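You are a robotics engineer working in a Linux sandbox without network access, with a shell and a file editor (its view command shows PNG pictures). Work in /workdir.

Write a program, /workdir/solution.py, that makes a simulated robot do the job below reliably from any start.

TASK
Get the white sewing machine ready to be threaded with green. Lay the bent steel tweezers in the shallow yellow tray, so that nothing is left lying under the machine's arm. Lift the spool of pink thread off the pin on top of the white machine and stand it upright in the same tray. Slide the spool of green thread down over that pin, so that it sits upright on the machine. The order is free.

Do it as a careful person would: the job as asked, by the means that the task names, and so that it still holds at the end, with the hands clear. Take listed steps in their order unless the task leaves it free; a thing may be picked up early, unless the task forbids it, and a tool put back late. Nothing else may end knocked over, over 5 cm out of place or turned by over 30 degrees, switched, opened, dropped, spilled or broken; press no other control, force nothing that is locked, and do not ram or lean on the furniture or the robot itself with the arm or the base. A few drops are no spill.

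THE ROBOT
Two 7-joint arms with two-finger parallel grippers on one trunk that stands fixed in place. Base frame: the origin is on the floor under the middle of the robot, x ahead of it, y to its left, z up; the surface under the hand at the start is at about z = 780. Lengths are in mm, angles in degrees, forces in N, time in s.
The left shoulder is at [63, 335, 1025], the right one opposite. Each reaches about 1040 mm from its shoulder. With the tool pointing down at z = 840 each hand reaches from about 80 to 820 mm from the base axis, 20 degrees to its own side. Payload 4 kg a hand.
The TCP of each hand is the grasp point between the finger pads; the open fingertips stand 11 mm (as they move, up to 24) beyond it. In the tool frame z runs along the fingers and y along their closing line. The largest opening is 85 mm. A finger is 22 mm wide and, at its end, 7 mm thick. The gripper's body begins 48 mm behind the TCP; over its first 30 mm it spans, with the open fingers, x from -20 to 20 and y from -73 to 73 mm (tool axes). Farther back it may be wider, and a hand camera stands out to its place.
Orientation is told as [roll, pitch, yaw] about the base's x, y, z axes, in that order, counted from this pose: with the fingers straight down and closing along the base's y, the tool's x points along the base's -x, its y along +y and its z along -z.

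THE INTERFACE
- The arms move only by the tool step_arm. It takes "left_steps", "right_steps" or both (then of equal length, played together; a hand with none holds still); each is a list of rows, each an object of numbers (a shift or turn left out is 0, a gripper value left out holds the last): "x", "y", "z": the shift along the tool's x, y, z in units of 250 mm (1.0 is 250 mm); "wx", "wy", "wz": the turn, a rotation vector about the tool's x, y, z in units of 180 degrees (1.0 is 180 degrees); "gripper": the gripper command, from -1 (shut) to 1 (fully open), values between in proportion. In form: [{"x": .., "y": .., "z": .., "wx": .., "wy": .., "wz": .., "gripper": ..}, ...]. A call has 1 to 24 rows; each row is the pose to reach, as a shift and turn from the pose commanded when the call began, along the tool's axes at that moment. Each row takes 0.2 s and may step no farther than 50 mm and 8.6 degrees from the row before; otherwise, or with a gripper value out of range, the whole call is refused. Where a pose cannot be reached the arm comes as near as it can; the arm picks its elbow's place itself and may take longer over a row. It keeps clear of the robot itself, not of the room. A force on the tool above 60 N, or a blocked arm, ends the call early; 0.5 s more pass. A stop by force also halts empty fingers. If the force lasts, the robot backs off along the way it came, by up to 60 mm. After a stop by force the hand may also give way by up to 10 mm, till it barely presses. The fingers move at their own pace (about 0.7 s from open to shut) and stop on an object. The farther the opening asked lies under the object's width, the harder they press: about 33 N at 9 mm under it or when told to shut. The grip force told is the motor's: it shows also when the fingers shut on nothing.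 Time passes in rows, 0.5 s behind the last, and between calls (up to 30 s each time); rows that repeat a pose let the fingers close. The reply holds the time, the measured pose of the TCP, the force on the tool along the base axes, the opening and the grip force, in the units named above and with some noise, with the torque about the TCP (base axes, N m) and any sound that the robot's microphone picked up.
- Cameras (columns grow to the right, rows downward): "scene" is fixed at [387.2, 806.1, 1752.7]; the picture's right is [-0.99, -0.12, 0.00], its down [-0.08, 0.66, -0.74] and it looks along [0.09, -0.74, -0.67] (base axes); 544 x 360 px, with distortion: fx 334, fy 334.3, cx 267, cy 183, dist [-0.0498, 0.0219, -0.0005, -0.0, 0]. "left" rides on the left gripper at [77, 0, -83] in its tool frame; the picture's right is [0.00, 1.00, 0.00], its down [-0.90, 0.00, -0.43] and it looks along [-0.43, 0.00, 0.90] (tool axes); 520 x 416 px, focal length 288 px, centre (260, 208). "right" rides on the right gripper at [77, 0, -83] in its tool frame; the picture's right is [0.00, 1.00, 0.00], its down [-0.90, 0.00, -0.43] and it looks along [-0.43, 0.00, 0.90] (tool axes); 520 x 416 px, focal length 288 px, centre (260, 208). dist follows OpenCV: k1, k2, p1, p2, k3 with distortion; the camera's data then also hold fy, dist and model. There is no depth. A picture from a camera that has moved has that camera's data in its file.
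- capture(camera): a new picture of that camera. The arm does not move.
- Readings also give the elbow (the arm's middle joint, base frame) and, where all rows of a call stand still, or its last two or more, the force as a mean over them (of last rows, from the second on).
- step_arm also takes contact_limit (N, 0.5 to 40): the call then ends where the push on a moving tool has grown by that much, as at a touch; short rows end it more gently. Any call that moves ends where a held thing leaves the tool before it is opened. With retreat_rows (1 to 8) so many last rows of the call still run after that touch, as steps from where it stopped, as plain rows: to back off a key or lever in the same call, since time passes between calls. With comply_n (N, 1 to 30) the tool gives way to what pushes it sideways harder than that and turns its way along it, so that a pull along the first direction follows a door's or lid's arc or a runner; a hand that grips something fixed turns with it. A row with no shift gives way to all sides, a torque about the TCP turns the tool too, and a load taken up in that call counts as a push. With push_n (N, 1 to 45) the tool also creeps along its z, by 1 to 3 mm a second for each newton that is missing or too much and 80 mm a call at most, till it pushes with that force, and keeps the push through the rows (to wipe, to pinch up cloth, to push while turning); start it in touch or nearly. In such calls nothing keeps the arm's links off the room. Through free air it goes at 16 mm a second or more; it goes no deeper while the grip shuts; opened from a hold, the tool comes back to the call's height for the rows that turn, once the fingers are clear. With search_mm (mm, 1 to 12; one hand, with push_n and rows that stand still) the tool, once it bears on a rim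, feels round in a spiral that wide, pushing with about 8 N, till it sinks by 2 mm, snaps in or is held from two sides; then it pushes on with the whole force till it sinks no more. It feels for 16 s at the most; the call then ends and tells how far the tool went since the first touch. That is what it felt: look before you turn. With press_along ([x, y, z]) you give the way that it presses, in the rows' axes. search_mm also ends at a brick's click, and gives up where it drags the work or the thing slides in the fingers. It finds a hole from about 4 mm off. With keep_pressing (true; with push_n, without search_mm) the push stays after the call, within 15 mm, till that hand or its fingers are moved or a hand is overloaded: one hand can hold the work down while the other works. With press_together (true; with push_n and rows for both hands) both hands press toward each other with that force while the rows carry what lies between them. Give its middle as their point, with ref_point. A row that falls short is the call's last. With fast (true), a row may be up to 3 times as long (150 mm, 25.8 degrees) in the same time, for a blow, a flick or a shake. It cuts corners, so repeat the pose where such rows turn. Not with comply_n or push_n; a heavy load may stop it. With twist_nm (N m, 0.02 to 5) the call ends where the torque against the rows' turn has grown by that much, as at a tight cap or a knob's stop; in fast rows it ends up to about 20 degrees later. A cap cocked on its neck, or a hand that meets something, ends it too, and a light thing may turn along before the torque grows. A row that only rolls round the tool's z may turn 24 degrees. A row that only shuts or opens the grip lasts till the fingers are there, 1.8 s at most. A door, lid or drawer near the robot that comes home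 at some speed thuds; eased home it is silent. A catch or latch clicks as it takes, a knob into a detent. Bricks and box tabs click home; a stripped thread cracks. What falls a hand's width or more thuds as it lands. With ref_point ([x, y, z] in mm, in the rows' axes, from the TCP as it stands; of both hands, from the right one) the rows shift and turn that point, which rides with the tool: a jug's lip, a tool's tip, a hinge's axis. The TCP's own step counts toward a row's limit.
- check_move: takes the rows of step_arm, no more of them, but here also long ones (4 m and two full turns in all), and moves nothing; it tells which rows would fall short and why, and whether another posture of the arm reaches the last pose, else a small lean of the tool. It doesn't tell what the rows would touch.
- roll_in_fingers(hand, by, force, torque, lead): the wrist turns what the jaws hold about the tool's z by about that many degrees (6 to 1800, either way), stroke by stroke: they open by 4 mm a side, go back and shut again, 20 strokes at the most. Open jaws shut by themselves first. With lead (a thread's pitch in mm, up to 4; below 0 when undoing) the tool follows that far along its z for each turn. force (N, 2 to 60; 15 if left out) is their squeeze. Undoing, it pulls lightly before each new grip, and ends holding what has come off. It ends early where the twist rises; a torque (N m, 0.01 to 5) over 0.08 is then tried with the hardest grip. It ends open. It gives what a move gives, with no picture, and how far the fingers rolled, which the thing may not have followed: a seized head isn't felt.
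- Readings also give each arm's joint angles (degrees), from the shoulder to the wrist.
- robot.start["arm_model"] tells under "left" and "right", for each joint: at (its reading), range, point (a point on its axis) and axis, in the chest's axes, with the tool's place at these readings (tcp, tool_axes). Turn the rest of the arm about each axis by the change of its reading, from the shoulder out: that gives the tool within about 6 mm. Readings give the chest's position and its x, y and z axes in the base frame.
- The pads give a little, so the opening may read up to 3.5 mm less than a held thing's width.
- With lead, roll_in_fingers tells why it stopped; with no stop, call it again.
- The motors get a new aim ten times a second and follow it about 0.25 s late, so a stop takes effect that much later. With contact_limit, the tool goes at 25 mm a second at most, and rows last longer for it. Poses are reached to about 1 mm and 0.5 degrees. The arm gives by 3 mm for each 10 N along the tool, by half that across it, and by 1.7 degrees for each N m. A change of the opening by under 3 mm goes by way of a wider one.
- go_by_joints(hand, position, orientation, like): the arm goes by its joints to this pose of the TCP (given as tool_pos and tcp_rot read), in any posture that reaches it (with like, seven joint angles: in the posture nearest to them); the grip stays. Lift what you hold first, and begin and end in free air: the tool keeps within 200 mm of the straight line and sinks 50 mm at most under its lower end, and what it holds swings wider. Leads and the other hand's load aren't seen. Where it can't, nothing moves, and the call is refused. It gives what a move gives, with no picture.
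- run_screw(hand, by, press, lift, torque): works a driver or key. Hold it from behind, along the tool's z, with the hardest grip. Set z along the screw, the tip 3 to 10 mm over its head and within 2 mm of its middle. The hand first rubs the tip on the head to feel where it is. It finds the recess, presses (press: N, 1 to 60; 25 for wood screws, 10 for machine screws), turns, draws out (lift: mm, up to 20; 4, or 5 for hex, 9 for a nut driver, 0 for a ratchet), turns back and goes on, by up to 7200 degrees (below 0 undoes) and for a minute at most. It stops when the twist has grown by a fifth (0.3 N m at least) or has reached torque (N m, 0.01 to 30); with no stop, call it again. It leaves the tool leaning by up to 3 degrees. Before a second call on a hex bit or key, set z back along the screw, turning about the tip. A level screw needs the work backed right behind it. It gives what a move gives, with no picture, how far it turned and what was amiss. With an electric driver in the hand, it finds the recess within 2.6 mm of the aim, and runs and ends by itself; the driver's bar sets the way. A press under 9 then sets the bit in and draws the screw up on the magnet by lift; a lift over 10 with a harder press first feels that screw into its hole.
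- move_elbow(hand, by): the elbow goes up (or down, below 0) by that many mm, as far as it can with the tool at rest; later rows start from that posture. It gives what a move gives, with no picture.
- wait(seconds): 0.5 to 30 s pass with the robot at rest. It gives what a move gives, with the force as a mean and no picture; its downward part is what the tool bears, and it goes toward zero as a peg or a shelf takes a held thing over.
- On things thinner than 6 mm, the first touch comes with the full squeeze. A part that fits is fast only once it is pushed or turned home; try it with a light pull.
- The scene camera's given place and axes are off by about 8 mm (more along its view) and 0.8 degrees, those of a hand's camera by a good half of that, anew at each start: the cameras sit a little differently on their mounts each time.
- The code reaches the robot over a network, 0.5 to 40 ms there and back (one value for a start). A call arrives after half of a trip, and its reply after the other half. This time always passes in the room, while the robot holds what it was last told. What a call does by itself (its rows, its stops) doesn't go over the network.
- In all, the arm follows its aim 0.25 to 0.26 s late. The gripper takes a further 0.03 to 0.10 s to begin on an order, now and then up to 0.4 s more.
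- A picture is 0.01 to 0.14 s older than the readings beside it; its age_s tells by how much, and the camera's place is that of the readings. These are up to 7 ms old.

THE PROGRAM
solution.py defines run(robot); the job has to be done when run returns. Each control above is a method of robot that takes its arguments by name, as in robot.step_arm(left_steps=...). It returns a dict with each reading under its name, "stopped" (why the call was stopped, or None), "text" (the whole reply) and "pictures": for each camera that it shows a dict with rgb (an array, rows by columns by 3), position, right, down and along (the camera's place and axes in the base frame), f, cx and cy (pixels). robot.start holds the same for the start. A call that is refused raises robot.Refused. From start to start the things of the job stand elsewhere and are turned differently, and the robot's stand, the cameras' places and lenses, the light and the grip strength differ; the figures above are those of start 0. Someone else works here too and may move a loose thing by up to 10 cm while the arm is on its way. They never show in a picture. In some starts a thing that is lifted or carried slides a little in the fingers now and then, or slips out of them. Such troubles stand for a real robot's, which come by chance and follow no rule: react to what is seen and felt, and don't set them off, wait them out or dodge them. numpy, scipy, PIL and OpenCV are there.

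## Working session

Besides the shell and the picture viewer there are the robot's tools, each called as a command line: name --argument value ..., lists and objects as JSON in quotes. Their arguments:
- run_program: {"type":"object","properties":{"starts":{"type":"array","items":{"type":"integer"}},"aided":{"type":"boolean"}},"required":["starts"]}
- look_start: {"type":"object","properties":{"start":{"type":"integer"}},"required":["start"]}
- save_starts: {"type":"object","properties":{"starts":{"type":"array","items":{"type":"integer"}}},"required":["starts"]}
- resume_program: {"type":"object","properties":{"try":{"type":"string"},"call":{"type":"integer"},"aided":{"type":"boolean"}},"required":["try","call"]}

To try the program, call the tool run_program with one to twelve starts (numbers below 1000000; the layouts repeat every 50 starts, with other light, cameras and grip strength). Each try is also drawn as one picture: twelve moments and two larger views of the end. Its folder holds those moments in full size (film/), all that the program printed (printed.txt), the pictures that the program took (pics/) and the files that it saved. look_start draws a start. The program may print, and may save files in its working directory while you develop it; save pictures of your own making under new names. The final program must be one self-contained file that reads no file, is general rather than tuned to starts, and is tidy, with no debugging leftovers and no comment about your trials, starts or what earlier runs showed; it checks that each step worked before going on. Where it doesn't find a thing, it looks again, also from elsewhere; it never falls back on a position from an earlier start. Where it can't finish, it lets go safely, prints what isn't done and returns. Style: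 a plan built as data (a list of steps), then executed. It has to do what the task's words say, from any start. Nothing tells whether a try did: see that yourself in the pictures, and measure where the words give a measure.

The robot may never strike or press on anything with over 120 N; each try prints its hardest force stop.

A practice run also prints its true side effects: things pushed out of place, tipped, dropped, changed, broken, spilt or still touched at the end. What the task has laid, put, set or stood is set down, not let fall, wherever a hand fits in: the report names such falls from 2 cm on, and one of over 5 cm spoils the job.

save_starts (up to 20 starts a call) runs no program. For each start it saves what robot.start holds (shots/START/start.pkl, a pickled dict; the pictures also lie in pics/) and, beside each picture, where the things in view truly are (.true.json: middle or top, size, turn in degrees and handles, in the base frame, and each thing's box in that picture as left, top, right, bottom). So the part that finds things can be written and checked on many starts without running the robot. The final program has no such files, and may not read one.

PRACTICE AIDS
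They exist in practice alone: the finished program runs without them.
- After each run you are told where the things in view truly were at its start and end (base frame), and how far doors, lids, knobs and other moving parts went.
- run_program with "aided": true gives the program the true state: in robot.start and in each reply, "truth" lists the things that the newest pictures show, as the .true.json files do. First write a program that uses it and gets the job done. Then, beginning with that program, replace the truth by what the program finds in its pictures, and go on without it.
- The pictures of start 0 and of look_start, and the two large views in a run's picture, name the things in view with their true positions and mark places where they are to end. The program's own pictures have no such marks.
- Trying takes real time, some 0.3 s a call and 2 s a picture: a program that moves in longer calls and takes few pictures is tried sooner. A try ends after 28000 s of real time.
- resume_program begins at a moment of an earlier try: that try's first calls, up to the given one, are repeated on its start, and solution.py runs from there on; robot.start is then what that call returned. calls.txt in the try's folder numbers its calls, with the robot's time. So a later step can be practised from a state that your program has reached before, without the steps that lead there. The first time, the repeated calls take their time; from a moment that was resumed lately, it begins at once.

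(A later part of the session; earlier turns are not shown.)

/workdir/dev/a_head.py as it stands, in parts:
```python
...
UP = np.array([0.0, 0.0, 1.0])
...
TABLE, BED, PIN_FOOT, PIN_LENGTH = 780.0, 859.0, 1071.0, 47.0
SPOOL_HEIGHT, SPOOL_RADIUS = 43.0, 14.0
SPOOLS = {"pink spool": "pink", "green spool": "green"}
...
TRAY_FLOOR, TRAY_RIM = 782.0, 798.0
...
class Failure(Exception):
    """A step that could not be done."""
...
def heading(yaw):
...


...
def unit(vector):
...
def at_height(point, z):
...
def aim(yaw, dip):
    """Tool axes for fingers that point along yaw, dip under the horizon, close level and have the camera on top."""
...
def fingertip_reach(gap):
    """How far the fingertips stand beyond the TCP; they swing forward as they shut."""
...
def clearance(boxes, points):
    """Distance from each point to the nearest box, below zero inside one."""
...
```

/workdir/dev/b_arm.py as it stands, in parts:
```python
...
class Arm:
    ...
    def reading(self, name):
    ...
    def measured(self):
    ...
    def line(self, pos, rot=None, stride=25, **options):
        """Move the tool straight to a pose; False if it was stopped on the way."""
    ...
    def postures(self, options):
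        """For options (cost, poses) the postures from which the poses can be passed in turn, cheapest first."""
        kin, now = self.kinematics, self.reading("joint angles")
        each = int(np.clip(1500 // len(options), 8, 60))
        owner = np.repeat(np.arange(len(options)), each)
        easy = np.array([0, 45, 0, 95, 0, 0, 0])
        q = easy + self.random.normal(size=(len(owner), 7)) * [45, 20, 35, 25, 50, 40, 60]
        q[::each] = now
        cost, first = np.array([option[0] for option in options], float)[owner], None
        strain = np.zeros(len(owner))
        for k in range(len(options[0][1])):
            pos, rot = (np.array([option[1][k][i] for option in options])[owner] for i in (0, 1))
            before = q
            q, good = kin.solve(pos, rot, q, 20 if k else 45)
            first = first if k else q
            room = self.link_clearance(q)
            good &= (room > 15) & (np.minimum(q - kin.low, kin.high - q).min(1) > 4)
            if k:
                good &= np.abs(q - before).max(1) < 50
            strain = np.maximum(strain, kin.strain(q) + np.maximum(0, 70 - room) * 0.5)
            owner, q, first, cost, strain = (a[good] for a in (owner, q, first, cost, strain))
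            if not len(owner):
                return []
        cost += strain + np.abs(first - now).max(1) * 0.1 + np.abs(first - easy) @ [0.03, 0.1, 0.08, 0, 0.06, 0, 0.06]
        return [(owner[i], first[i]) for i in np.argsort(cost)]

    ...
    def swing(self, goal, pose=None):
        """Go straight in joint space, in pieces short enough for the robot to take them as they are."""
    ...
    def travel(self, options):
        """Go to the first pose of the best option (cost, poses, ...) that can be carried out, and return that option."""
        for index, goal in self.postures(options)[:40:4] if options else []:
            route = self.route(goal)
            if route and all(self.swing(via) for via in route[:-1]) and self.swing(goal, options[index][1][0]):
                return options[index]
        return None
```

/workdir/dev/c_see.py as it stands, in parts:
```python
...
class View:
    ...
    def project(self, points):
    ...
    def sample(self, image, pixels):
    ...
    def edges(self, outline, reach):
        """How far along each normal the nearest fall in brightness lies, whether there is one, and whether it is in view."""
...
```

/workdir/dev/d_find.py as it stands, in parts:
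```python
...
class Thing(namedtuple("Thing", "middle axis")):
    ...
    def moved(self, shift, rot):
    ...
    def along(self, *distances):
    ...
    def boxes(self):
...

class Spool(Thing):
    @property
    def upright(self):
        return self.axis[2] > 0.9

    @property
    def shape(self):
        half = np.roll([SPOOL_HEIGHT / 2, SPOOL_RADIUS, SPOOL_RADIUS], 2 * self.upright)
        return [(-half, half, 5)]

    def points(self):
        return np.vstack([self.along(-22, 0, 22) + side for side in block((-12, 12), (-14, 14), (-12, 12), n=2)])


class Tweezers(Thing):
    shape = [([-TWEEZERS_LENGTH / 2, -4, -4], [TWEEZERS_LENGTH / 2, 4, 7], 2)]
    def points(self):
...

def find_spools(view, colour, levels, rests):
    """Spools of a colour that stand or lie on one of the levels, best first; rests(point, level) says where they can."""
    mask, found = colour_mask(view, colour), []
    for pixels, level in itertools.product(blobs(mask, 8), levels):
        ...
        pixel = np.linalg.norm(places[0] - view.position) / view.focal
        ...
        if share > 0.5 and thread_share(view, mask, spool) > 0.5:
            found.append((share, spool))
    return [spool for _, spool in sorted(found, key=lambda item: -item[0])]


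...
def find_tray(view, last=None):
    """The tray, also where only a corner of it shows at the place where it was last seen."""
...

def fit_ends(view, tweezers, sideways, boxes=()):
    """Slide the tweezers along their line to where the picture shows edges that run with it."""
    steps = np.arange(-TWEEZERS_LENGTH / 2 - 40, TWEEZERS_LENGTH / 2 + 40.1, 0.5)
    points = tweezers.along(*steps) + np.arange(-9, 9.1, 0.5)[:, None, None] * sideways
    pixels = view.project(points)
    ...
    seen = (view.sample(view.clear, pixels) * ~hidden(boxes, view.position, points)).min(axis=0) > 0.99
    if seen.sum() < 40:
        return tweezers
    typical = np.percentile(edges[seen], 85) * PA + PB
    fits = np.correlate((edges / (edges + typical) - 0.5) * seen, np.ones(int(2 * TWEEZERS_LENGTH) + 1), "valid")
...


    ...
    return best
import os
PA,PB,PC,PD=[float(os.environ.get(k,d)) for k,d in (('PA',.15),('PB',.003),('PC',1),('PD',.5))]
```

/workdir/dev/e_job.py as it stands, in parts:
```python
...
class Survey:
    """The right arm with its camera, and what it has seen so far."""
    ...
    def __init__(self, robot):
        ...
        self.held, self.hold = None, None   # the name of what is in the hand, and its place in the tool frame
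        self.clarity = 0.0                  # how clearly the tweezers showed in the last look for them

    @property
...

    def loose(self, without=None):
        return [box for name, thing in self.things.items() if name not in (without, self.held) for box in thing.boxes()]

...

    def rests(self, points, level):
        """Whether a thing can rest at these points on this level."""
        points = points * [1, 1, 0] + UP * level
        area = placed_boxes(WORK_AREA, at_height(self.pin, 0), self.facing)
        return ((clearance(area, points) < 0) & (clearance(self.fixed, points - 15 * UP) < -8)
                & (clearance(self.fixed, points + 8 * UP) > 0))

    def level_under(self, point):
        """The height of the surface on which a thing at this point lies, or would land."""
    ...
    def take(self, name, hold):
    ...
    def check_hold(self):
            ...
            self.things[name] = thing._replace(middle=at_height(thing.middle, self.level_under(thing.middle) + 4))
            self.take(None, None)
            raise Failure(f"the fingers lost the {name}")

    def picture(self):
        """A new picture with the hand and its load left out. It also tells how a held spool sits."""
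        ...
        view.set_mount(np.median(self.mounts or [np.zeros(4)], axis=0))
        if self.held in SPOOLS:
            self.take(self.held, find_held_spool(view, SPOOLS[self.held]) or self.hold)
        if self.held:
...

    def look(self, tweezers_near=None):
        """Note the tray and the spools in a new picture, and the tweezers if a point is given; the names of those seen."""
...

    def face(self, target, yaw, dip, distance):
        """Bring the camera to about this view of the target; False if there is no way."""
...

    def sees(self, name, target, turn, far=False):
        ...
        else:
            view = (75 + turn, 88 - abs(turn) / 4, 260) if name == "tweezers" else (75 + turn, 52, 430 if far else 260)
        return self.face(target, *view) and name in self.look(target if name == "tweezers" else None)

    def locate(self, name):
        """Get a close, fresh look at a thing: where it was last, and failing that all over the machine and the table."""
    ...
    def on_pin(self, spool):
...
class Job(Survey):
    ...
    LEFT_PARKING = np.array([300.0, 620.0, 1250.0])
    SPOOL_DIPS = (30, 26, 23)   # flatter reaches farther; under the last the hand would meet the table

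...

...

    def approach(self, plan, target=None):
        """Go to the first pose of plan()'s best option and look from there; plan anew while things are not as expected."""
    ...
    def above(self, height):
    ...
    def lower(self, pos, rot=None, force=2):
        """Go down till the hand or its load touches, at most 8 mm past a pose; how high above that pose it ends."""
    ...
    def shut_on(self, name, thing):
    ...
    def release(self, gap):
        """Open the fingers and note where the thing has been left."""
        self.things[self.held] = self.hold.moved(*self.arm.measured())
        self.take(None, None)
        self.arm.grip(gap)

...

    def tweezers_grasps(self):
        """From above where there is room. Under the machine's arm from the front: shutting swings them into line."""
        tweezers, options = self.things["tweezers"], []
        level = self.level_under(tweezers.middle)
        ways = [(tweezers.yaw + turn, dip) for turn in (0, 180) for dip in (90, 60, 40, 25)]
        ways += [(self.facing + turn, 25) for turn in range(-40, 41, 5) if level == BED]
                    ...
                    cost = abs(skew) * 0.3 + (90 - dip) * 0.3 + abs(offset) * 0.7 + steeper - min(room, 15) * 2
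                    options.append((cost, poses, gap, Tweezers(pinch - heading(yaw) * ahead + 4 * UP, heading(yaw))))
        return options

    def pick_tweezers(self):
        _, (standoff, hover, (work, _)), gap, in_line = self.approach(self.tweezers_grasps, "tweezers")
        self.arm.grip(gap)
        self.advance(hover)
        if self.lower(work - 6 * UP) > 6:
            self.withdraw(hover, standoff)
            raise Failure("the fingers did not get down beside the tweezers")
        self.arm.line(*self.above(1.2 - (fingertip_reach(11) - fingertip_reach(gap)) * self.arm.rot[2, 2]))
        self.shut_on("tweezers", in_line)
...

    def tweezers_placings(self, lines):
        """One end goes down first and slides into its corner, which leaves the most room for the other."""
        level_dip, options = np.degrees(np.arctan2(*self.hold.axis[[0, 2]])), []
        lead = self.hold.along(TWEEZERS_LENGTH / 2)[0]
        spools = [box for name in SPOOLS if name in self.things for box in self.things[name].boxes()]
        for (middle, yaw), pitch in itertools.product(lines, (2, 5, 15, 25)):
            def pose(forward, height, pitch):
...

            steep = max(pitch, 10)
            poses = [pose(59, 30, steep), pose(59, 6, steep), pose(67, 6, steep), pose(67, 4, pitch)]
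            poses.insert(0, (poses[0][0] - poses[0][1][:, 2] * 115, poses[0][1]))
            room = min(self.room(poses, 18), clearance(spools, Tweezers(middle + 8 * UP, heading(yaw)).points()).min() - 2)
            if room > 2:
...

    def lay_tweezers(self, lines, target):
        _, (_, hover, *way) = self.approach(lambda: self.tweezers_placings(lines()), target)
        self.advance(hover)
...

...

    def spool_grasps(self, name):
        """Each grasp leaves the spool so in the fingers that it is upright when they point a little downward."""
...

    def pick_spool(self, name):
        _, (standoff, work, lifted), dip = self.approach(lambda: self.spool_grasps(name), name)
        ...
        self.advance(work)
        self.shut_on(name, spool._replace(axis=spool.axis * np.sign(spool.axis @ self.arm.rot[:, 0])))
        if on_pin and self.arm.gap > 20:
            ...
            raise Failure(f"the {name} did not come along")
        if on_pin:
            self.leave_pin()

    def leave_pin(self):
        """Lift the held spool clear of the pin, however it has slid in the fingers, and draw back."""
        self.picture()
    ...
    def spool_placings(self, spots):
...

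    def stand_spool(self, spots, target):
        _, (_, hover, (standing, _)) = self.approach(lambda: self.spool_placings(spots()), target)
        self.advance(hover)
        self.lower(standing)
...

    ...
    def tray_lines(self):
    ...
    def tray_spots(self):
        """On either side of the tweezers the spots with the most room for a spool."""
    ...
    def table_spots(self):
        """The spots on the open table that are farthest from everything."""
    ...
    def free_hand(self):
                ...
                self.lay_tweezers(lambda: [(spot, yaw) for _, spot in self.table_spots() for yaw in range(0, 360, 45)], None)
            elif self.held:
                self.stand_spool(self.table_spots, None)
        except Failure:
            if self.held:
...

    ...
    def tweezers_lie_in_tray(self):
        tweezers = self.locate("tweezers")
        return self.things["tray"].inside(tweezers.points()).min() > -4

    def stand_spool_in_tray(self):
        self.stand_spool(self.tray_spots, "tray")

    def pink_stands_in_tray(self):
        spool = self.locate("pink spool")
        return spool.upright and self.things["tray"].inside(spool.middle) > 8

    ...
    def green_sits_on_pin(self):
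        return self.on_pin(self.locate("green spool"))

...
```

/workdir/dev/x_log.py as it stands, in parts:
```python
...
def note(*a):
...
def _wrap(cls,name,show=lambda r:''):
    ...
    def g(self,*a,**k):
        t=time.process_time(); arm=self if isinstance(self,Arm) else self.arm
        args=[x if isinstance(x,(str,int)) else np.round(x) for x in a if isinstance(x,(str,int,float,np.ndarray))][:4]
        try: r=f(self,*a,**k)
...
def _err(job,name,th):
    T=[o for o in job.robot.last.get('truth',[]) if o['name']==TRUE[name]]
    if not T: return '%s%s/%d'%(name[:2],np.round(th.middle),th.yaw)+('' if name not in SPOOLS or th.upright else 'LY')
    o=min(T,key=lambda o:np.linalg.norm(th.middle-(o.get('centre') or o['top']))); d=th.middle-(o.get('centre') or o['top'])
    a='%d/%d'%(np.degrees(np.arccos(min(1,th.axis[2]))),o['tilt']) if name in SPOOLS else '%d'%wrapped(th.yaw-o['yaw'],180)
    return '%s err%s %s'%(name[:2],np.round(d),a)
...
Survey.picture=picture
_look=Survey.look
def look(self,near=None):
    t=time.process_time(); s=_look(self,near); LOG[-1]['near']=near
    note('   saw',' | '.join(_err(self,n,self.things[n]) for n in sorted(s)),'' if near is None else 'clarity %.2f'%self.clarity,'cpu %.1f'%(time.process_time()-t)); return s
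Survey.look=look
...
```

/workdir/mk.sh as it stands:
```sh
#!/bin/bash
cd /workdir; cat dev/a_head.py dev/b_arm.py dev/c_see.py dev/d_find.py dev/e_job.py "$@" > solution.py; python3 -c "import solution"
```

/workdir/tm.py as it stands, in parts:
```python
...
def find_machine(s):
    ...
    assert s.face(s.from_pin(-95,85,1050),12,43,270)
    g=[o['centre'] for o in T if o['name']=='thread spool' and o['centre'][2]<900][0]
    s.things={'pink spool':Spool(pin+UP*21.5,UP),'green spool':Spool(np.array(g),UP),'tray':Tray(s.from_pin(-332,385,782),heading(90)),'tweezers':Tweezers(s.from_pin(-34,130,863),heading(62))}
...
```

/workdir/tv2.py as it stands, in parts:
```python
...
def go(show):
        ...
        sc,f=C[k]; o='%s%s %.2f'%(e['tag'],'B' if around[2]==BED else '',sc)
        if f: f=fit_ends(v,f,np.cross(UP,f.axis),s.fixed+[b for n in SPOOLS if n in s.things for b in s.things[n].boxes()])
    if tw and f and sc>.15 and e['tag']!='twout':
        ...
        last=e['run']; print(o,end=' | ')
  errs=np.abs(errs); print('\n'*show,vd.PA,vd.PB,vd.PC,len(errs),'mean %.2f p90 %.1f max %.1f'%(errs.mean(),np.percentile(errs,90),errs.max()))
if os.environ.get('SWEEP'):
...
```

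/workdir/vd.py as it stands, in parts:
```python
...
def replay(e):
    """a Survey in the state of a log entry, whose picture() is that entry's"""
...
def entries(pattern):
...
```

```bash
cd /workdir && python3 - <<'E'
def sub(f,a,b):
    s=open(f).read(); assert s.count(a)==1,(f,a,s.count(a)); open(f,'w').write(s.replace(a,b))
f='dev/d_find.py'
s=open(f).read(); s=s[:s.index('import os')]
s=s.replace('* PA + PB','* 0.15 + 0.003').replace('- PC)','- 1.5)').replace('PD *','0.5 *')
s=s.replace('def fit_ends(view, tweezers, sideways, boxes=()):','def fit_ends(view, tweezers, boxes):').replace('[:, None, None] * sideways','[:, None, None] * np.cross(UP, tweezers.axis)')
s=s.replace('''    if seen.sum() < 40:
        return tweezers
    typical = np.percentile(edges[seen], 85)''','''    typical = np.percentile(edges * seen, 90)''')
open(f,'w').write(s)
sub('tv2.py','fit_ends(v,f,np.cross(UP,f.axis),','fit_ends(v,f,')
sub('tv2.py','vd.PA,vd.PB,vd.PC,','')
sub(f,'''class Spool(Thing):
    @property
    def upright(self):
        return self.axis[2] > 0.9

    @property
    def shape(self):
        half = np.roll([SPOOL_HEIGHT / 2, SPOOL_RADIUS, SPOOL_RADIUS], 2 * self.upright)
''','''class Spool(Thing):
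    """Its axis points to its top, the end with the label."""

    @property
    def upright(self):
        return self.axis[2] > 0.9

    @property
    def lying(self):
        return abs(self.axis[2]) < 0.7

    @property
    def shape(self):
        half = np.roll([SPOOL_HEIGHT / 2, SPOOL_RADIUS, SPOOL_RADIUS], 0 if self.lying else 2)
''')
sub(f,'''def find_spools(view, colour, levels, rests):''','''def top_first(view, spool):
    """The spool with its axis toward the end where the hole shows in the label; the other end is plain."""
    axis = spool.axis * np.sign((view.position - spool.middle) @ spool.axis)
    one = unit(np.cross(axis, view.position - spool.middle))
    rays = np.array([one * x + np.cross(axis, one) * y for x, y, _ in map(heading, range(0, 360, 20))])
    end = view.sample(view.white, view.project(spool.middle + axis * SPOOL_HEIGHT / 2 + np.arange(9)[:, None, None] * rays))
    return spool._replace(axis=axis if end[:4].min() < 0.75 * np.median(end[6:]) else -axis)


def find_spools(view, colour, levels, rests):''')
sub(f,'''            found.append((share, spool))''','''            found.append((share, spool if level == PIN_FOOT else top_first(view, spool)))''')

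f='dev/b_arm.py'
sub(f,'''        kin, now = self.kinematics, self.reading("joint angles")
        each''','''        if not options:
            return []
        kin, now = self.kinematics, self.reading("joint angles")
        each''')
sub(f,'''        for index, goal in self.postures(options)[:40:4] if options else []:
            route = self.route(goal)
            if route and all(self.swing(via) for via in route[:-1]) and self.swing(goal, options[index][1][0]):
                return options[index]
''','''        for index, goal in self.postures(options)[:40:4]:
            route, before = self.route(goal), self.reply
            if route and all(self.swing(via) for via in route[:-1]) and self.swing(goal, options[index][1][0]):
                return options[index]
            if self.reply is not before and self.reply["stopped"]:
                break
''')

f='dev/e_job.py'
sub(f,'''        self.clarity = 0.0                  # how clearly the tweezers showed in the last look for them
''','''        self.fallen = set()                 # what has slipped from the fingers and has not been set down since
''')
sub(f,'''    def rests(self, points, level):
        """Whether a thing can rest at these points on this level."""''','''    def rests(self, points, level, slack=0):
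        """Whether a thing can rest at these points on this level."""''')
sub(f,'clearance(area, points) < 0)','clearance(area, points) < slack)')
sub(f,'''            self.take(None, None)
            raise Failure(f"the fingers lost''','''            self.fallen.add(name)
            self.take(None, None)
            raise Failure(f"the fingers lost''')
sub(f,'''        if self.held in SPOOLS:
            self.take(self.held, find_held_spool''','''        if self.held in SPOOLS and self.hold.axis[0] > 0:
            self.take(self.held, find_held_spool''')
s=open(f).read()
a=s.index('    def look(self'); b=s.index('    def face(self')
s=s[:a]+'''    def note(self, name, thing, rough):
        """Keep where a thing was seen, unless a rough sight merely confirms what is known."""
        if not (rough and name in self.things and np.linalg.norm(thing.middle - self.things[name].middle) < 25):
            self.things[name] = thing

    def look(self, tweezers_near=None):
        """Note the tray and the spools in a new picture, and the tweezers if a point is given; the names of those seen."""
        view, seen = self.picture(), {}
        tray = find_tray(view, self.things.get("tray"))
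        if tray and self.rests(tray.middle, TABLE):
            seen["tray"] = tray
        for name in SPOOLS.keys() - {self.held}:
            for spool in find_spools(view, SPOOLS[name], (TABLE, BED, PIN_FOOT), functools.partial(self.rests, slack=25))[:1]:
                seen[name] = spool
        for name, thing in seen.items():
            self.note(name, thing, rough=np.linalg.norm(thing.middle - view.position) > 330)
        return set(seen) | ({"tweezers"} if tweezers_near is not None and self.spot_tweezers(view, tweezers_near) else set())

    def spot_tweezers(self, view, near):
        around = at_height(near, self.level_under(near))
        clarity, tweezers = find_tweezers(view, around, 150, self.rests, self.fixed + self.loose("tweezers"))
        if clarity < 0.45:
            return False
        tweezers = fit_ends(view, tweezers, self.fixed + self.loose("tweezers", "tray"))
        inside = self.things["tray"].inside(tweezers.points())
        if inside.min() < -4 < inside.max():    # they lean on the rim, so they are nearer to the camera than they seem
            toward = view.position - tweezers.middle
            tweezers = tweezers._replace(middle=tweezers.middle + toward * 8 / toward[2] - 8 * UP)
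        self.note("tweezers", tweezers, rough=clarity < 0.62)
        return True

'''+s[b:]
open(f,'w').write(s)
sub(f,'''    def loose(self, without=None):
        return [box for name, thing in self.things.items() if name not in (without, self.held) for box in thing.boxes()]''','''    def loose(self, *without):
        return [box for name, thing in self.things.items() if name not in (*without, self.held) for box in thing.boxes()]''')
sub(f,'''        else:
            view = (75 + turn, 88 - abs(turn) / 4, 260) if name == "tweezers" else (75 + turn, 52, 430 if far else 260)
''','''        elif name == "tweezers":    # steel glares from straight above, but only from there do the tray's walls hide nothing
            view = 75 + turn, 85 - abs(turn) / 4 if level == TRAY_FLOOR else 60, 260
        else:
            view = 75 + turn, 52, 430 if far else 260
''')
sub(f,'''        self.things[self.held] = self.hold.moved(*self.arm.measured())
''','''        self.things[self.held] = self.hold.moved(*self.arm.measured())
        self.fallen.discard(self.held)
''')
sub(f,'''    def tweezers_grasps(self):
        """From above where there is room. Under the machine's arm from the front: shutting swings them into line."""''','''    def layable_dips(self):
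        """The slopes of the fingers with which the arm could then reach into the tray."""
        holds = {dip: Tweezers(np.array([0, 0, 20]), aim(0, dip)[0]) for dip in self.TWEEZERS_DIPS}
        return [dip for dip, hold in holds.items() if self.arm.postures(self.tweezers_placings(self.tray_lines(), hold))]

    def tweezers_grasps(self, layable):
        """From above where there is room. Under the machine's arm from the front: shutting swings them into line."""''')
sub(f,'for dip in (90, 60, 40, 25)]','for dip in self.TWEEZERS_DIPS]')
sub(f,'''    SPOOL_DIPS = (30''','''    TWEEZERS_DIPS = (90, 60, 40, 25)
    SPOOL_DIPS = (30''')
sub(f,'''                    options.append((cost, poses, gap, Tweezers(pinch - heading(yaw) * ahead + 4 * UP, heading(yaw))))''','''                    in_line = Tweezers(pinch - heading(yaw) * ahead + 4 * UP, heading(yaw))
                    options.append((cost + 100 * (dip not in layable), poses, gap, in_line))''')
sub(f,'''        _, (standoff, hover, (work, _)), gap, in_line = self.approach(self.tweezers_grasps, "tweezers")''','''        plan = functools.partial(self.tweezers_grasps, self.layable_dips())
        _, (standoff, hover, (work, _)), gap, in_line = self.approach(plan, "tweezers")''')
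sub(f,'if self.lower(work - 6 * UP) > 6:','if self.lower(work - 6 * UP, force=3) > 6:')
sub(f,'self.above(1.2 - (fingertip_reach(11) - fingertip_reach(gap)) * self.arm.rot[2, 2])','self.above((fingertip_reach(gap) - fingertip_reach(11)) * self.arm.rot[2, 2])')
sub(f,'''    def tweezers_placings(self, lines):''','''    def tweezers_placings(self, lines, hold):''')
sub(f,'''np.arctan2(*self.hold.axis[[0, 2]])), []
        lead = self.hold.along(''','''np.arctan2(*hold.axis[[0, 2]])), []
        lead = hold.along(''')
sub(f,'''        spools = [box for name in SPOOLS if name in self.things for box in self.things[name].boxes()]
''','''        spools = self.loose("tweezers", "tray")
''')
sub(f,'pose(67, 6, steep), pose(67, 4, pitch)]','pose(67, 6, steep), pose(66, 4, pitch)]')
sub(f,'room = min(self.room(poses, 18), ','room = min(self.room(poses, 18, "tweezers"), ')
sub(f,'self.tweezers_placings(lines()), target)','self.tweezers_placings(lines(), self.hold), target)')
s=open(f).read()
a=s.index('    def spool_grasps(self'); b=s.index('    def pick_spool(self')
s=s[:a]+'''    @staticmethod
    def lying_grip(middle, yaw, dip):
        """The tool pose that holds a lying spool so that its end toward yaw is up when the fingers point down by dip."""
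        rot = aim(yaw, dip + 90)
        return middle - 11 * UP - rot @ [11, 0, fingertip_reach(28)] + heading(yaw) * 2, rot

    def spool_grasps(self, name):
        """Each grasp leaves the spool so in the fingers that it stands on end when they point a little downward."""
        spool, options = self.things[name], []
        yaws = range(-40, 50, 10) if self.on_pin(spool) else range(-180, 180, 10)
        dips = self.SPOOL_DIPS if name == "pink spool" else (self.pin_dip, self.pin_dip + 3)
        for dip in dips:
            if spool.lying:
                grips = [self.lying_grip(spool.middle, spool.yaw + turn, dip) for turn in (0, 180)]
            else:
                rots = [aim(self.facing + yaw, dip) for yaw in yaws]
                grips = [(spool.middle + 7.5 * UP - rot[:, 2] * 6, rot) for rot in rots]
            for pos, rot in grips:
                back = -rot[:, 2] * (100 if spool.lying else 80) + 25 * UP
                poses = [(pos + back, rot), (pos, rot), (pos + 60 * UP, rot)]
                room, upside_down = self.room(poses, 46, name), rot[:, 0] @ spool.axis < 0
                if room > 2:
                    options.append((abs(dip - dips[0]) * 3 - min(room, 30) + 150 * upside_down, poses, dip))
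        return options

'''+s[b:]
open(f,'w').write(s)
sub(f,'self.shut_on(name, spool._replace(axis=spool.axis * np.sign(spool.axis @ self.arm.rot[:, 0])))','self.shut_on(name, spool)')
sub(f,'''        if on_pin:
            self.leave_pin()
''','''        if on_pin:
            self.leave_pin()
        if self.hold.axis[0] < 0:
            raise Failure(f"the {name} is the wrong way up")
''')
sub(f,'''    def stand_spool(self, spots, target):
        _, (_, hover, (standing, _)) = self.approach(lambda: self.spool_placings(spots()), target)
''','''    def spool_layings(self):
        """Ways to lay the held spool on the open table, crosswise, so that the hand can come from its other end."""
        options = []
        for (cost, spot), yaw in itertools.product(self.table_spots(), (70, 90, 110, -70, -90, -110)):
            pos, rot = self.lying_grip(spot + SPOOL_RADIUS * UP, self.facing + yaw, 30)
            poses = [(pos + 110 * UP, rot), (pos + 35 * UP, rot), (pos, rot)]
            if self.room(poses, 38) > 3:
                options.append((cost, poses))
        return options

    def set_spool_down(self, plan, target=None):
        _, (_, hover, (standing, _)) = self.approach(plan, target)
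''')
sub(f,'''            elif self.held:
                self.stand_spool(self.table_spots, None)
''','''            elif self.held and self.hold.axis[0] < 0:
                self.set_spool_down(self.spool_layings)
            elif self.held:
                self.set_spool_down(lambda: self.spool_placings(self.table_spots()))
''')
sub(f,'self.stand_spool(self.tray_spots, "tray")','self.set_spool_down(lambda: self.spool_placings(self.tray_spots()), "tray")')
sub(f,'return self.things["tray"].inside(tweezers.points()).min() > -4','return self.things["tray"].inside(tweezers.points()).min() > -2 and "tweezers" not in self.fallen')
sub(f,'return spool.upright and self.things["tray"].inside(spool.middle) > 8','return spool.upright and self.things["tray"].inside(spool.middle) > 8 and "pink spool" not in self.fallen')
sub(f,'return self.on_pin(self.locate("green spool"))','return self.on_pin(self.locate("green spool")) and "green spool" not in self.fallen')
f='dev/x_log.py'
sub(f,"'' if near is None else 'clarity %.2f'%self.clarity,","'' if near is None else 'clarity %.2f'%CL[0],")
sub(f,"_look=Survey.look\n","""CL=[0]; _ft=find_tweezers
def find_tweezers(*a):
    r=_ft(*a); CL[0]=r[0]; return r
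_look=Survey.look
""")
sub(f,"('' if name not in SPOOLS or th.upright else 'LY')","('' if name not in SPOOLS or th.upright else 'LY' if th.lying else 'INV')")
sub(f,"a='%d/%d'%(np.degrees(np.arccos(min(1,th.axis[2]))),o['tilt'])","a='%d/%d'%(np.degrees(np.arccos(np.clip(th.axis[2],-1,1))),o['tilt'])+(' y%d'%th.yaw if th.lying else '')")
sub(f,"if isinstance(x,(str,int,float,np.ndarray))]","if isinstance(x,(str,int,float,np.ndarray)) and np.ndim(x)<2]")
E
./mk.sh dev/x_log.py; V=1 python3 tm.py 3 13 26
python3 - <<'E'
from vd import *
import collections
for e in entries('02[12]*'):
    if e['pin'] is None: continue
    s,v=replay(e)
    for o in e['truth']:
        if o['name']=='thread spool' and o['centre'][2]<830:
            for col in ('green','pink'):
                if e['held'] and col in e['held']: continue
                for sp in find_spools(v,col,(TABLE,),functools.partial(s.rests,slack=25))[:1]:
                    if np.linalg.norm(sp.middle-o['centre'])<30 and (o['tilt']>5 or not sp.upright): print(e['run'],e['tag'],col,o['tilt'],sp.axis,int(np.linalg.norm(sp.middle-v.position)))
E
```

```text
3 twee y0 d25 c10 3s; tray y57 d26 c4 2s; pink y-10 d29 c-11 2s; tray y75 d34 c-19 9s; gree y80 d29 c-30 2s; - y20 d29 c-8 3s;The job is done.
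   sim 120 cpu 37.0 []
13 twee y0 d25 c10 4s; tray y57 d26 c4 2s; pink y9 d26 c5 2s; tray y45 d25 c-24 8s; gree y59 d26 c-30 2s; - y9 d25 c-6 3s;The job is done.
   sim 127 cpu 35.4 []
26 twee y0 d25 c34 3s; tray y-57 d26 c4 6s; pink y20 d29 c-8 2s; tray y105 d34 c-19 8s; gree y130 d29 c-30 2s; - y40 d29 c-8 8s;The job is done.
   sim 146 cpu 49.1 []
021_start3 13 pink 0 [-0. -0. -1.] 515
022_start13 31 pink 0 [ 1.   -0.08  0.  ] 433
022_start13 33 green 90 [0.95 0.32 0.  ] 482
022_start13 34 green 90 [-0.96 -0.29 -0.  ] 231
022_start13 36 pink 0 [-0. -0. -1.] 553
022_start13 37 pink 0 [-0. -0. -1.] 486
022_start13 43 pink 0 [-0. -0. -1.] 259
022_start13 47 pink 0 [-0. -0. -1.] 262
022_start13 51 pink 0 [-0. -0. -1.] 314
022_start13 54 pink 0 [-0. -0. -1.] 262
022_start13 56 pink 0 [-0. -0. -1.] 315
022_start8 20 pink 0 [-0. -0. -1.] 529
022_start8 22 pink 0 [-0. -0. -1.] 618
022_start8 22 green 90 [-0.68  0.74  0.  ] 383
022_start8 23 green 90 [-0.63  0.78  0.  ] 268
022_start8 24 green 90 [-0.66  0.75  0.  ] 236
022_start8 26 pink 0 [-0. -0. -1.] 618
022_start8 26 green 90 [-0.55  0.84  0.  ] 436
022_start8 27 green 90 [ 0.54 -0.84 -0.  ] 267
022_start8 28 green 90 [ 0.57 -0.82 -0.  ] 238
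022_start9 11 green 0 [-0. -0. -1.] 313
022_start9 14 green 0 [-0. -0. -1.] 314
```

```bash
cd /workdir && python3 - <<'E'
f='dev/d_find.py'; s=open(f).read()
a=s.index('def top_first'); b=s.index('def find_spools')
s=s[:a]+'''def top_first(view, spool):
    """The spool with its axis toward the end that has the label, as far as that shows; the other end is plain."""
    axis = spool.axis * np.sign((view.position - spool.middle) @ spool.axis)
    one = unit(np.cross(axis, view.position - spool.middle))
    rays = np.array([one * x + np.cross(axis, one) * y for x, y, _ in map(heading, range(0, 360, 20))])
    pixels = view.project(spool.middle + axis * SPOOL_HEIGHT / 2 + np.arange(8)[:, None, None] * rays)
    end = view.sample(view.white, pixels) * view.sample(view.clear, pixels)
    return spool._replace(axis=-axis if end.min() > 0.78 * np.median(end) else axis)


'''+s[b:]
open(f,'w').write(s)
E
cat > tv7.py <<'E'
from vd import *
import sys
for e in entries(sys.argv[1]):
    if e['pin'] is None: continue
    s,v=replay(e)
    for o in e['truth']:
        if o['name']=='thread spool' and o['centre'][2]<830:
            for col in ('green','pink'):
                if e['held'] and col in e['held']: continue
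                for sp in find_spools(v,col,(TABLE,),functools.partial(s.rests,slack=25))[:1]:
                    if np.linalg.norm(sp.middle-o['centre'])<30 and (o['tilt']>5 or not sp.upright): print(e['run'],e['tag'],col,o['tilt'],sp.axis,int(np.linalg.norm(sp.middle-v.position)))
E
python3 tv7.py '02[12]*'
```

```text
022_start13 31 pink 0 [ 1.   -0.08  0.  ] 433
022_start13 33 green 90 [0.95 0.32 0.  ] 482
022_start13 34 green 90 [-0.96 -0.29 -0.  ] 231
022_start13 35 pink 0 [-0. -0. -1.] 521
022_start13 37 pink 0 [-0. -0. -1.] 486
022_start8 22 pink 0 [-0. -0. -1.] 618
022_start8 22 green 90 [-0.68  0.74  0.  ] 383
022_start8 23 green 90 [-0.63  0.78  0.  ] 268
022_start8 24 green 90 [-0.66  0.75  0.  ] 236
022_start8 26 pink 0 [-0. -0. -1.] 618
022_start8 26 green 90 [-0.55  0.84  0.  ] 436
022_start8 27 pink 0 [-0. -0. -1.] 460
022_start8 27 green 90 [ 0.54 -0.84 -0.  ] 267
022_start8 28 green 90 [ 0.57 -0.82 -0.  ] 238
```

```bash
cd /workdir && ./mk.sh dev/x_log.py
```

```text
(no output)
```

run_program --starts '[8,13,9,26]' --aided true

```text
start 8: the program ran to its end; ended at 351 s after 160 calls; force stops 0; side effects: none; picture: runs/023_start8/film.png
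truly, at the start (base frame, mm): bent tweezers middle [718.0, -76.0, 865.0], turned 62.0 degrees; empty parts tray top [420.0, 180.0, 782.0], turned -90.0 degrees; thread spool middle [752.0, -205.0, 1093.0], turned 96.0 degrees; thread spool middle [380.0, -213.0, 801.0], turned -147.0 degrees; front machine spool pin top [752.0, -205.0, 1071.0], turned -90.0 degrees; front machine stitch dial middle [646.0, -208.0, 1010.0], turned to 0.0 degrees (shut 0.0, open 180.0); front machine bobbin winder middle [706.0, -178.0, 1076.0], slid to 0.0 (shut 0.0, open 10.0); front machine tension dial middle [708.0, -62.0, 1073.0], turned to 80.0 degrees (shut 0.0, open 200.0); front machine stitch length dial middle [646.0, -208.0, 944.0], turned to 40.0 degrees (shut 0.0, open 120.0)
truly, at the end (base frame, mm): bent tweezers middle [419.0, 184.0, 787.0], turned 56.0 degrees; empty parts tray top [417.0, 184.0, 782.0], turned -91.0 degrees; thread spool middle [404.0, 219.0, 804.0], turned 179.0 degrees; thread spool middle [752.0, -205.0, 1093.0], turned 154.0 degrees; front machine spool pin top [752.0, -205.0, 1071.0], turned -90.0 degrees; front machine bobbin winder middle [706.0, -178.0, 1076.0], slid to 0.0 (shut 0.0, open 10.0); front machine stitch dial middle [646.0, -208.0, 1010.0], turned to 0.0 degrees (shut 0.0, open 180.0); front machine tension dial middle [708.0, -62.0, 1073.0], turned to 80.0 degrees (shut 0.0, open 200.0); front machine stitch length dial middle [646.0, -208.0, 944.0], turned to 40.0 degrees (shut 0.0, open 120.0)
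truly, parts that move: front machine stitch dial turns from 0 (shut) to 180 (open) degrees: 0 at the start, 0 to 0 on the way, 0 at the end; front machine bobbin winder slides from 0 (shut) to 10 (open) mm: 0 at the start, 0 to 0 on the way, 0 at the end; front machine tension dial turns from 0 (shut) to 200 (open) degrees: 80 at the start, 80 to 80 on the way, 80 at the end; front machine stitch length dial turns from 0 (shut) to 120 (open) degrees: 40 at the start, 40 to 40 on the way, 40 at the end; front machine handwheel turns from 0 (shut) to 360 (open) degrees: -0 at the start, -0 to -0 on the way, -0 at the end; front machine reverse lever slides from 0 (shut) to 13 (open) mm: -0 at the start, -0 to -0 on the way, -0 at the end; tweezers leg turns from 0 (shut) to 3 (open) degrees: -0 at the start, -0 to 3.1 on the way, -0 at the end; front machine bobbin cover slides from 0 (shut) to 32 (open) mm: 0 at the start, 0 to 0 on the way, 0 at the end
Trying to slide the green spool over the pin: the green spool did not come along.
The job is done.

start 13: the program ran to its end; ended at 273 s after 116 calls; force stops 0; side effects: none; picture: runs/023_start13/film.png
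truly, at the start (base frame, mm): bent tweezers middle [968.0, -25.0, 865.0], turned 62.0 degrees; empty parts tray top [670.0, 230.0, 782.0], turned -90.0 degrees; thread spool middle [1002.0, -155.0, 1093.0], turned 96.0 degrees; thread spool middle [655.0, -27.0, 801.0], turned -92.0 degrees; front machine spool pin top [1002.0, -155.0, 1071.0], turned -90.0 degrees
truly, at the end (base frame, mm): bent tweezers middle [671.0, 230.0, 787.0], turned 57.0 degrees; empty parts tray top [670.0, 230.0, 782.0], turned -90.0 degrees; thread spool middle [676.0, 196.0, 804.0], turned 90.0 degrees; thread spool middle [1003.0, -155.0, 1093.0], turned -123.0 degrees; front machine spool pin top [1002.0, -155.0, 1071.0], turned -90.0 degrees
truly, parts that move: front machine stitch dial turns from 0 (shut) to 180 (open) degrees: 0 at the start, 0 to 0 on the way, 0 at the end; front machine bobbin winder slides from 0 (shut) to 10 (open) mm: 0 at the start, 0 to 0 on the way, 0 at the end; front machine tension dial turns from 0 (shut) to 200 (open) degrees: 80 at the start, 79.7 to 80 on the way, 79.7 at the end; front machine stitch length dial turns from 0 (shut) to 120 (open) degrees: 40 at the start, 40 to 40 on the way, 40 at the end; front machine handwheel turns from 0 (shut) to 360 (open) degrees: -0 at the start, -0 to -0 on the way, 0 at the end; front machine reverse lever slides from 0 (shut) to 13 (open) mm: -0 at the start, -0 to -0 on the way, -0 at the end; front machine needle bar slides from 0 (shut) to 32 (open) mm: 0 at the start, 0 to 0 on the way, 0 at the end; tweezers leg turns from 0 (shut) to 3 (open) degrees: -0 at the start, -0 to 3.1 on the way, -0 at the end
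The job is done.

start 9: the program ran to its end; ended at 345 s after 164 calls; force stops 0; side effects: spool green tipped; picture: runs/023_start9/film.png
truly, at the start (base frame, mm): bent tweezers middle [668.0, -26.0, 865.0], turned 62.0 degrees; empty parts tray top [370.0, 230.0, 782.0], turned -90.0 degrees; thread spool middle [702.0, -155.0, 1093.0], turned 96.0 degrees; thread spool middle [203.0, 87.0, 801.0], turned -93.0 degrees; front machine spool pin top [702.0, -155.0, 1071.0], turned -90.0 degrees; front machine bobbin winder middle [656.0, -128.0, 1076.0], slid to 0.0 (shut 0.0, open 10.0); front machine stitch dial middle [596.0, -158.0, 1010.0], turned to 0.0 degrees (shut 0.0, open 180.0); front machine tension dial middle [658.0, -12.0, 1073.0], turned to 80.0 degrees (shut 0.0, open 200.0); front machine stitch length dial middle [596.0, -158.0, 944.0], turned to 40.0 degrees (shut 0.0, open 120.0); front machine handwheel middle [666.0, -228.0, 1000.0], turned to -0.0 degrees (shut 0.0, open 360.0); front machine reverse lever middle [595.0, -158.0, 890.0], slid to -0.0 (shut 0.0, open 13.0)
truly, at the end (base frame, mm): bent tweezers middle [372.0, 231.0, 787.0], turned 57.0 degrees; empty parts tray top [370.0, 231.0, 782.0], turned -90.0 degrees; thread spool middle [561.0, 81.0, 794.0], turned -15.0 degrees; front machine spool pin top [702.0, -155.0, 1071.0], turned -90.0 degrees; front machine bobbin winder middle [656.0, -128.0, 1076.0], slid to 0.0 (shut 0.0, open 10.0); front machine stitch dial middle [596.0, -158.0, 1010.0], turned to 0.0 degrees (shut 0.0, open 180.0); front machine tension dial middle [658.0, -12.0, 1073.0], turned to 80.0 degrees (shut 0.0, open 200.0); front machine stitch length dial middle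 [596.0, -158.0, 944.0], turned to 40.0 degrees (shut 0.0, open 120.0); front machine handwheel middle [666.0, -228.0, 1000.0], turned to -0.0 degrees (shut 0.0, open 360.0)
truly, parts that move: front machine bobbin winder slides from 0 (shut) to 10 (open) mm: 0 at the start, 0 to 0 on the way, 0 at the end; front machine stitch dial turns from 0 (shut) to 180 (open) degrees: 0 at the start, 0 to 0 on the way, 0 at the end; front machine tension dial turns from 0 (shut) to 200 (open) degrees: 80 at the start, 80 to 80 on the way, 80 at the end; front machine stitch length dial turns from 0 (shut) to 120 (open) degrees: 40 at the start, 40 to 40 on the way, 40 at the end; front machine handwheel turns from 0 (shut) to 360 (open) degrees: -0 at the start, -0 to -0 on the way, -0 at the end; front machine reverse lever slides from 0 (shut) to 13 (open) mm: -0 at the start, -0 to -0 on the way, -0 at the end; tweezers leg turns from 0 (shut) to 3 (open) degrees: -0 at the start, -0 to 3.1 on the way, -0 at the end; front machine presser foot slides from 0 (shut) to 9 (open) mm: -0 at the start, -0 to -0 on the way, -0 at the end
Trying to slide the green spool over the pin: the green spool did not come along.
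Trying to slide the green spool over the pin: the fingers lost the green spool.
Trying to slide the green spool over the pin: there is no clear way to the green spool.
Trying to slide the green spool over the pin: there is no clear way to the green spool.
Trying to slide the green spool over the pin: there is no clear way to the green spool.
Trying to slide the green spool over the pin: there is no clear way to the green spool.
Trying to slide the green spool over the pin: there is no clear way to the green spool.
Trying to slide the green spool over the pin: there is no clear way to the green spool.
Trying to slide the green spool over the pin: there is no clear way to the green spool.
Trying to slide the green spool over the pin: there is no clear way to the green spool.
Trying to slide the green spool over the pin: there is no clear way to the green spool.
Trying to slide the green spool over the pin: there is no clear way to the green spool.
Trying to slide the green spool over the pin: there is no clear way to the green spool.
Trying to slide the green spool over the pin: there is no clear way to the green spool.
Trying to slide the green spool over the pin: there is no clear way to the green spool.
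Not done: slide the green spool over the pin.

start 26: the program ran to its end; ended at 332 s after 139 calls; force stops 0; side effects: none; picture: runs/023_start26/film.png
truly, at the start (base frame, mm): bent tweezers middle [668.0, -226.0, 865.0], turned 62.0 degrees; empty parts tray top [370.0, 30.0, 782.0], turned -90.0 degrees; thread spool middle [702.0, -355.0, 1093.0], turned 96.0 degrees; thread spool middle [220.0, -121.0, 801.0], turned 159.0 degrees; front machine spool pin top [702.0, -355.0, 1071.0], turned -90.0 degrees; denim swatch middle [523.0, 256.0, 781.0]; cotton swatch middle [533.0, 396.0, 780.0]; front machine stitch dial middle [596.0, -358.0, 1010.0], turned to 0.0 degrees (shut 0.0, open 180.0); marking chalk middle [521.0, 539.0, 783.0], turned -20.0 degrees; front machine tension dial middle [658.0, -212.0, 1073.0], turned to 80.0 degrees (shut 0.0, open 200.0); front machine bobbin winder middle [656.0, -328.0, 1076.0], slid to 0.0 (shut 0.0, open 10.0); calico swatch middle [524.0, 117.0, 780.0]
truly, at the end (base frame, mm): empty parts tray top [370.0, 30.0, 782.0], turned -90.0 degrees; thread spool middle [381.0, 64.0, 804.0], turned -178.0 degrees; thread spool middle [703.0, -355.0, 1093.0], turned 69.0 degrees; front machine spool pin top [702.0, -355.0, 1071.0], turned -90.0 degrees; front machine tension dial middle [658.0, -212.0, 1073.0], turned to 80.0 degrees (shut 0.0, open 200.0); front machine bobbin winder middle [656.0, -328.0, 1076.0], slid to 0.0 (shut 0.0, open 10.0); front machine stitch dial middle [596.0, -358.0, 1010.0], turned to 0.0 degrees (shut 0.0, open 180.0)
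truly, parts that move: front machine stitch dial turns from 0 (shut) to 180 (open) degrees: 0 at the start, 0 to 0 on the way, 0 at the end; front machine tension dial turns from 0 (shut) to 200 (open) degrees: 80 at the start, 80 to 80 on the way, 80 at the end; front machine bobbin winder slides from 0 (shut) to 10 (open) mm: 0 at the start, 0 to 0 on the way, 0 at the end; front machine stitch length dial turns from 0 (shut) to 120 (open) degrees: 40 at the start, 40 to 40 on the way, 40 at the end; front machine reverse lever slides from 0 (shut) to 13 (open) mm: -0 at the start, -0 to -0 on the way, -0 at the end; tweezers leg turns from 0 (shut) to 3 (open) degrees: -0 at the start, -0 to 3.1 on the way, -0 at the end; front machine bobbin cover slides from 0 (shut) to 32 (open) mm: 0 at the start, 0 to 0 on the way, 0 at the end; front machine presser foot slides from 0 (shut) to 9 (open) mm: -0 at the start, -0 to -0 on the way, -0 at the end
Trying to lay the tweezers in the tray: the fingers lost the tweezers.
The job is done.
```

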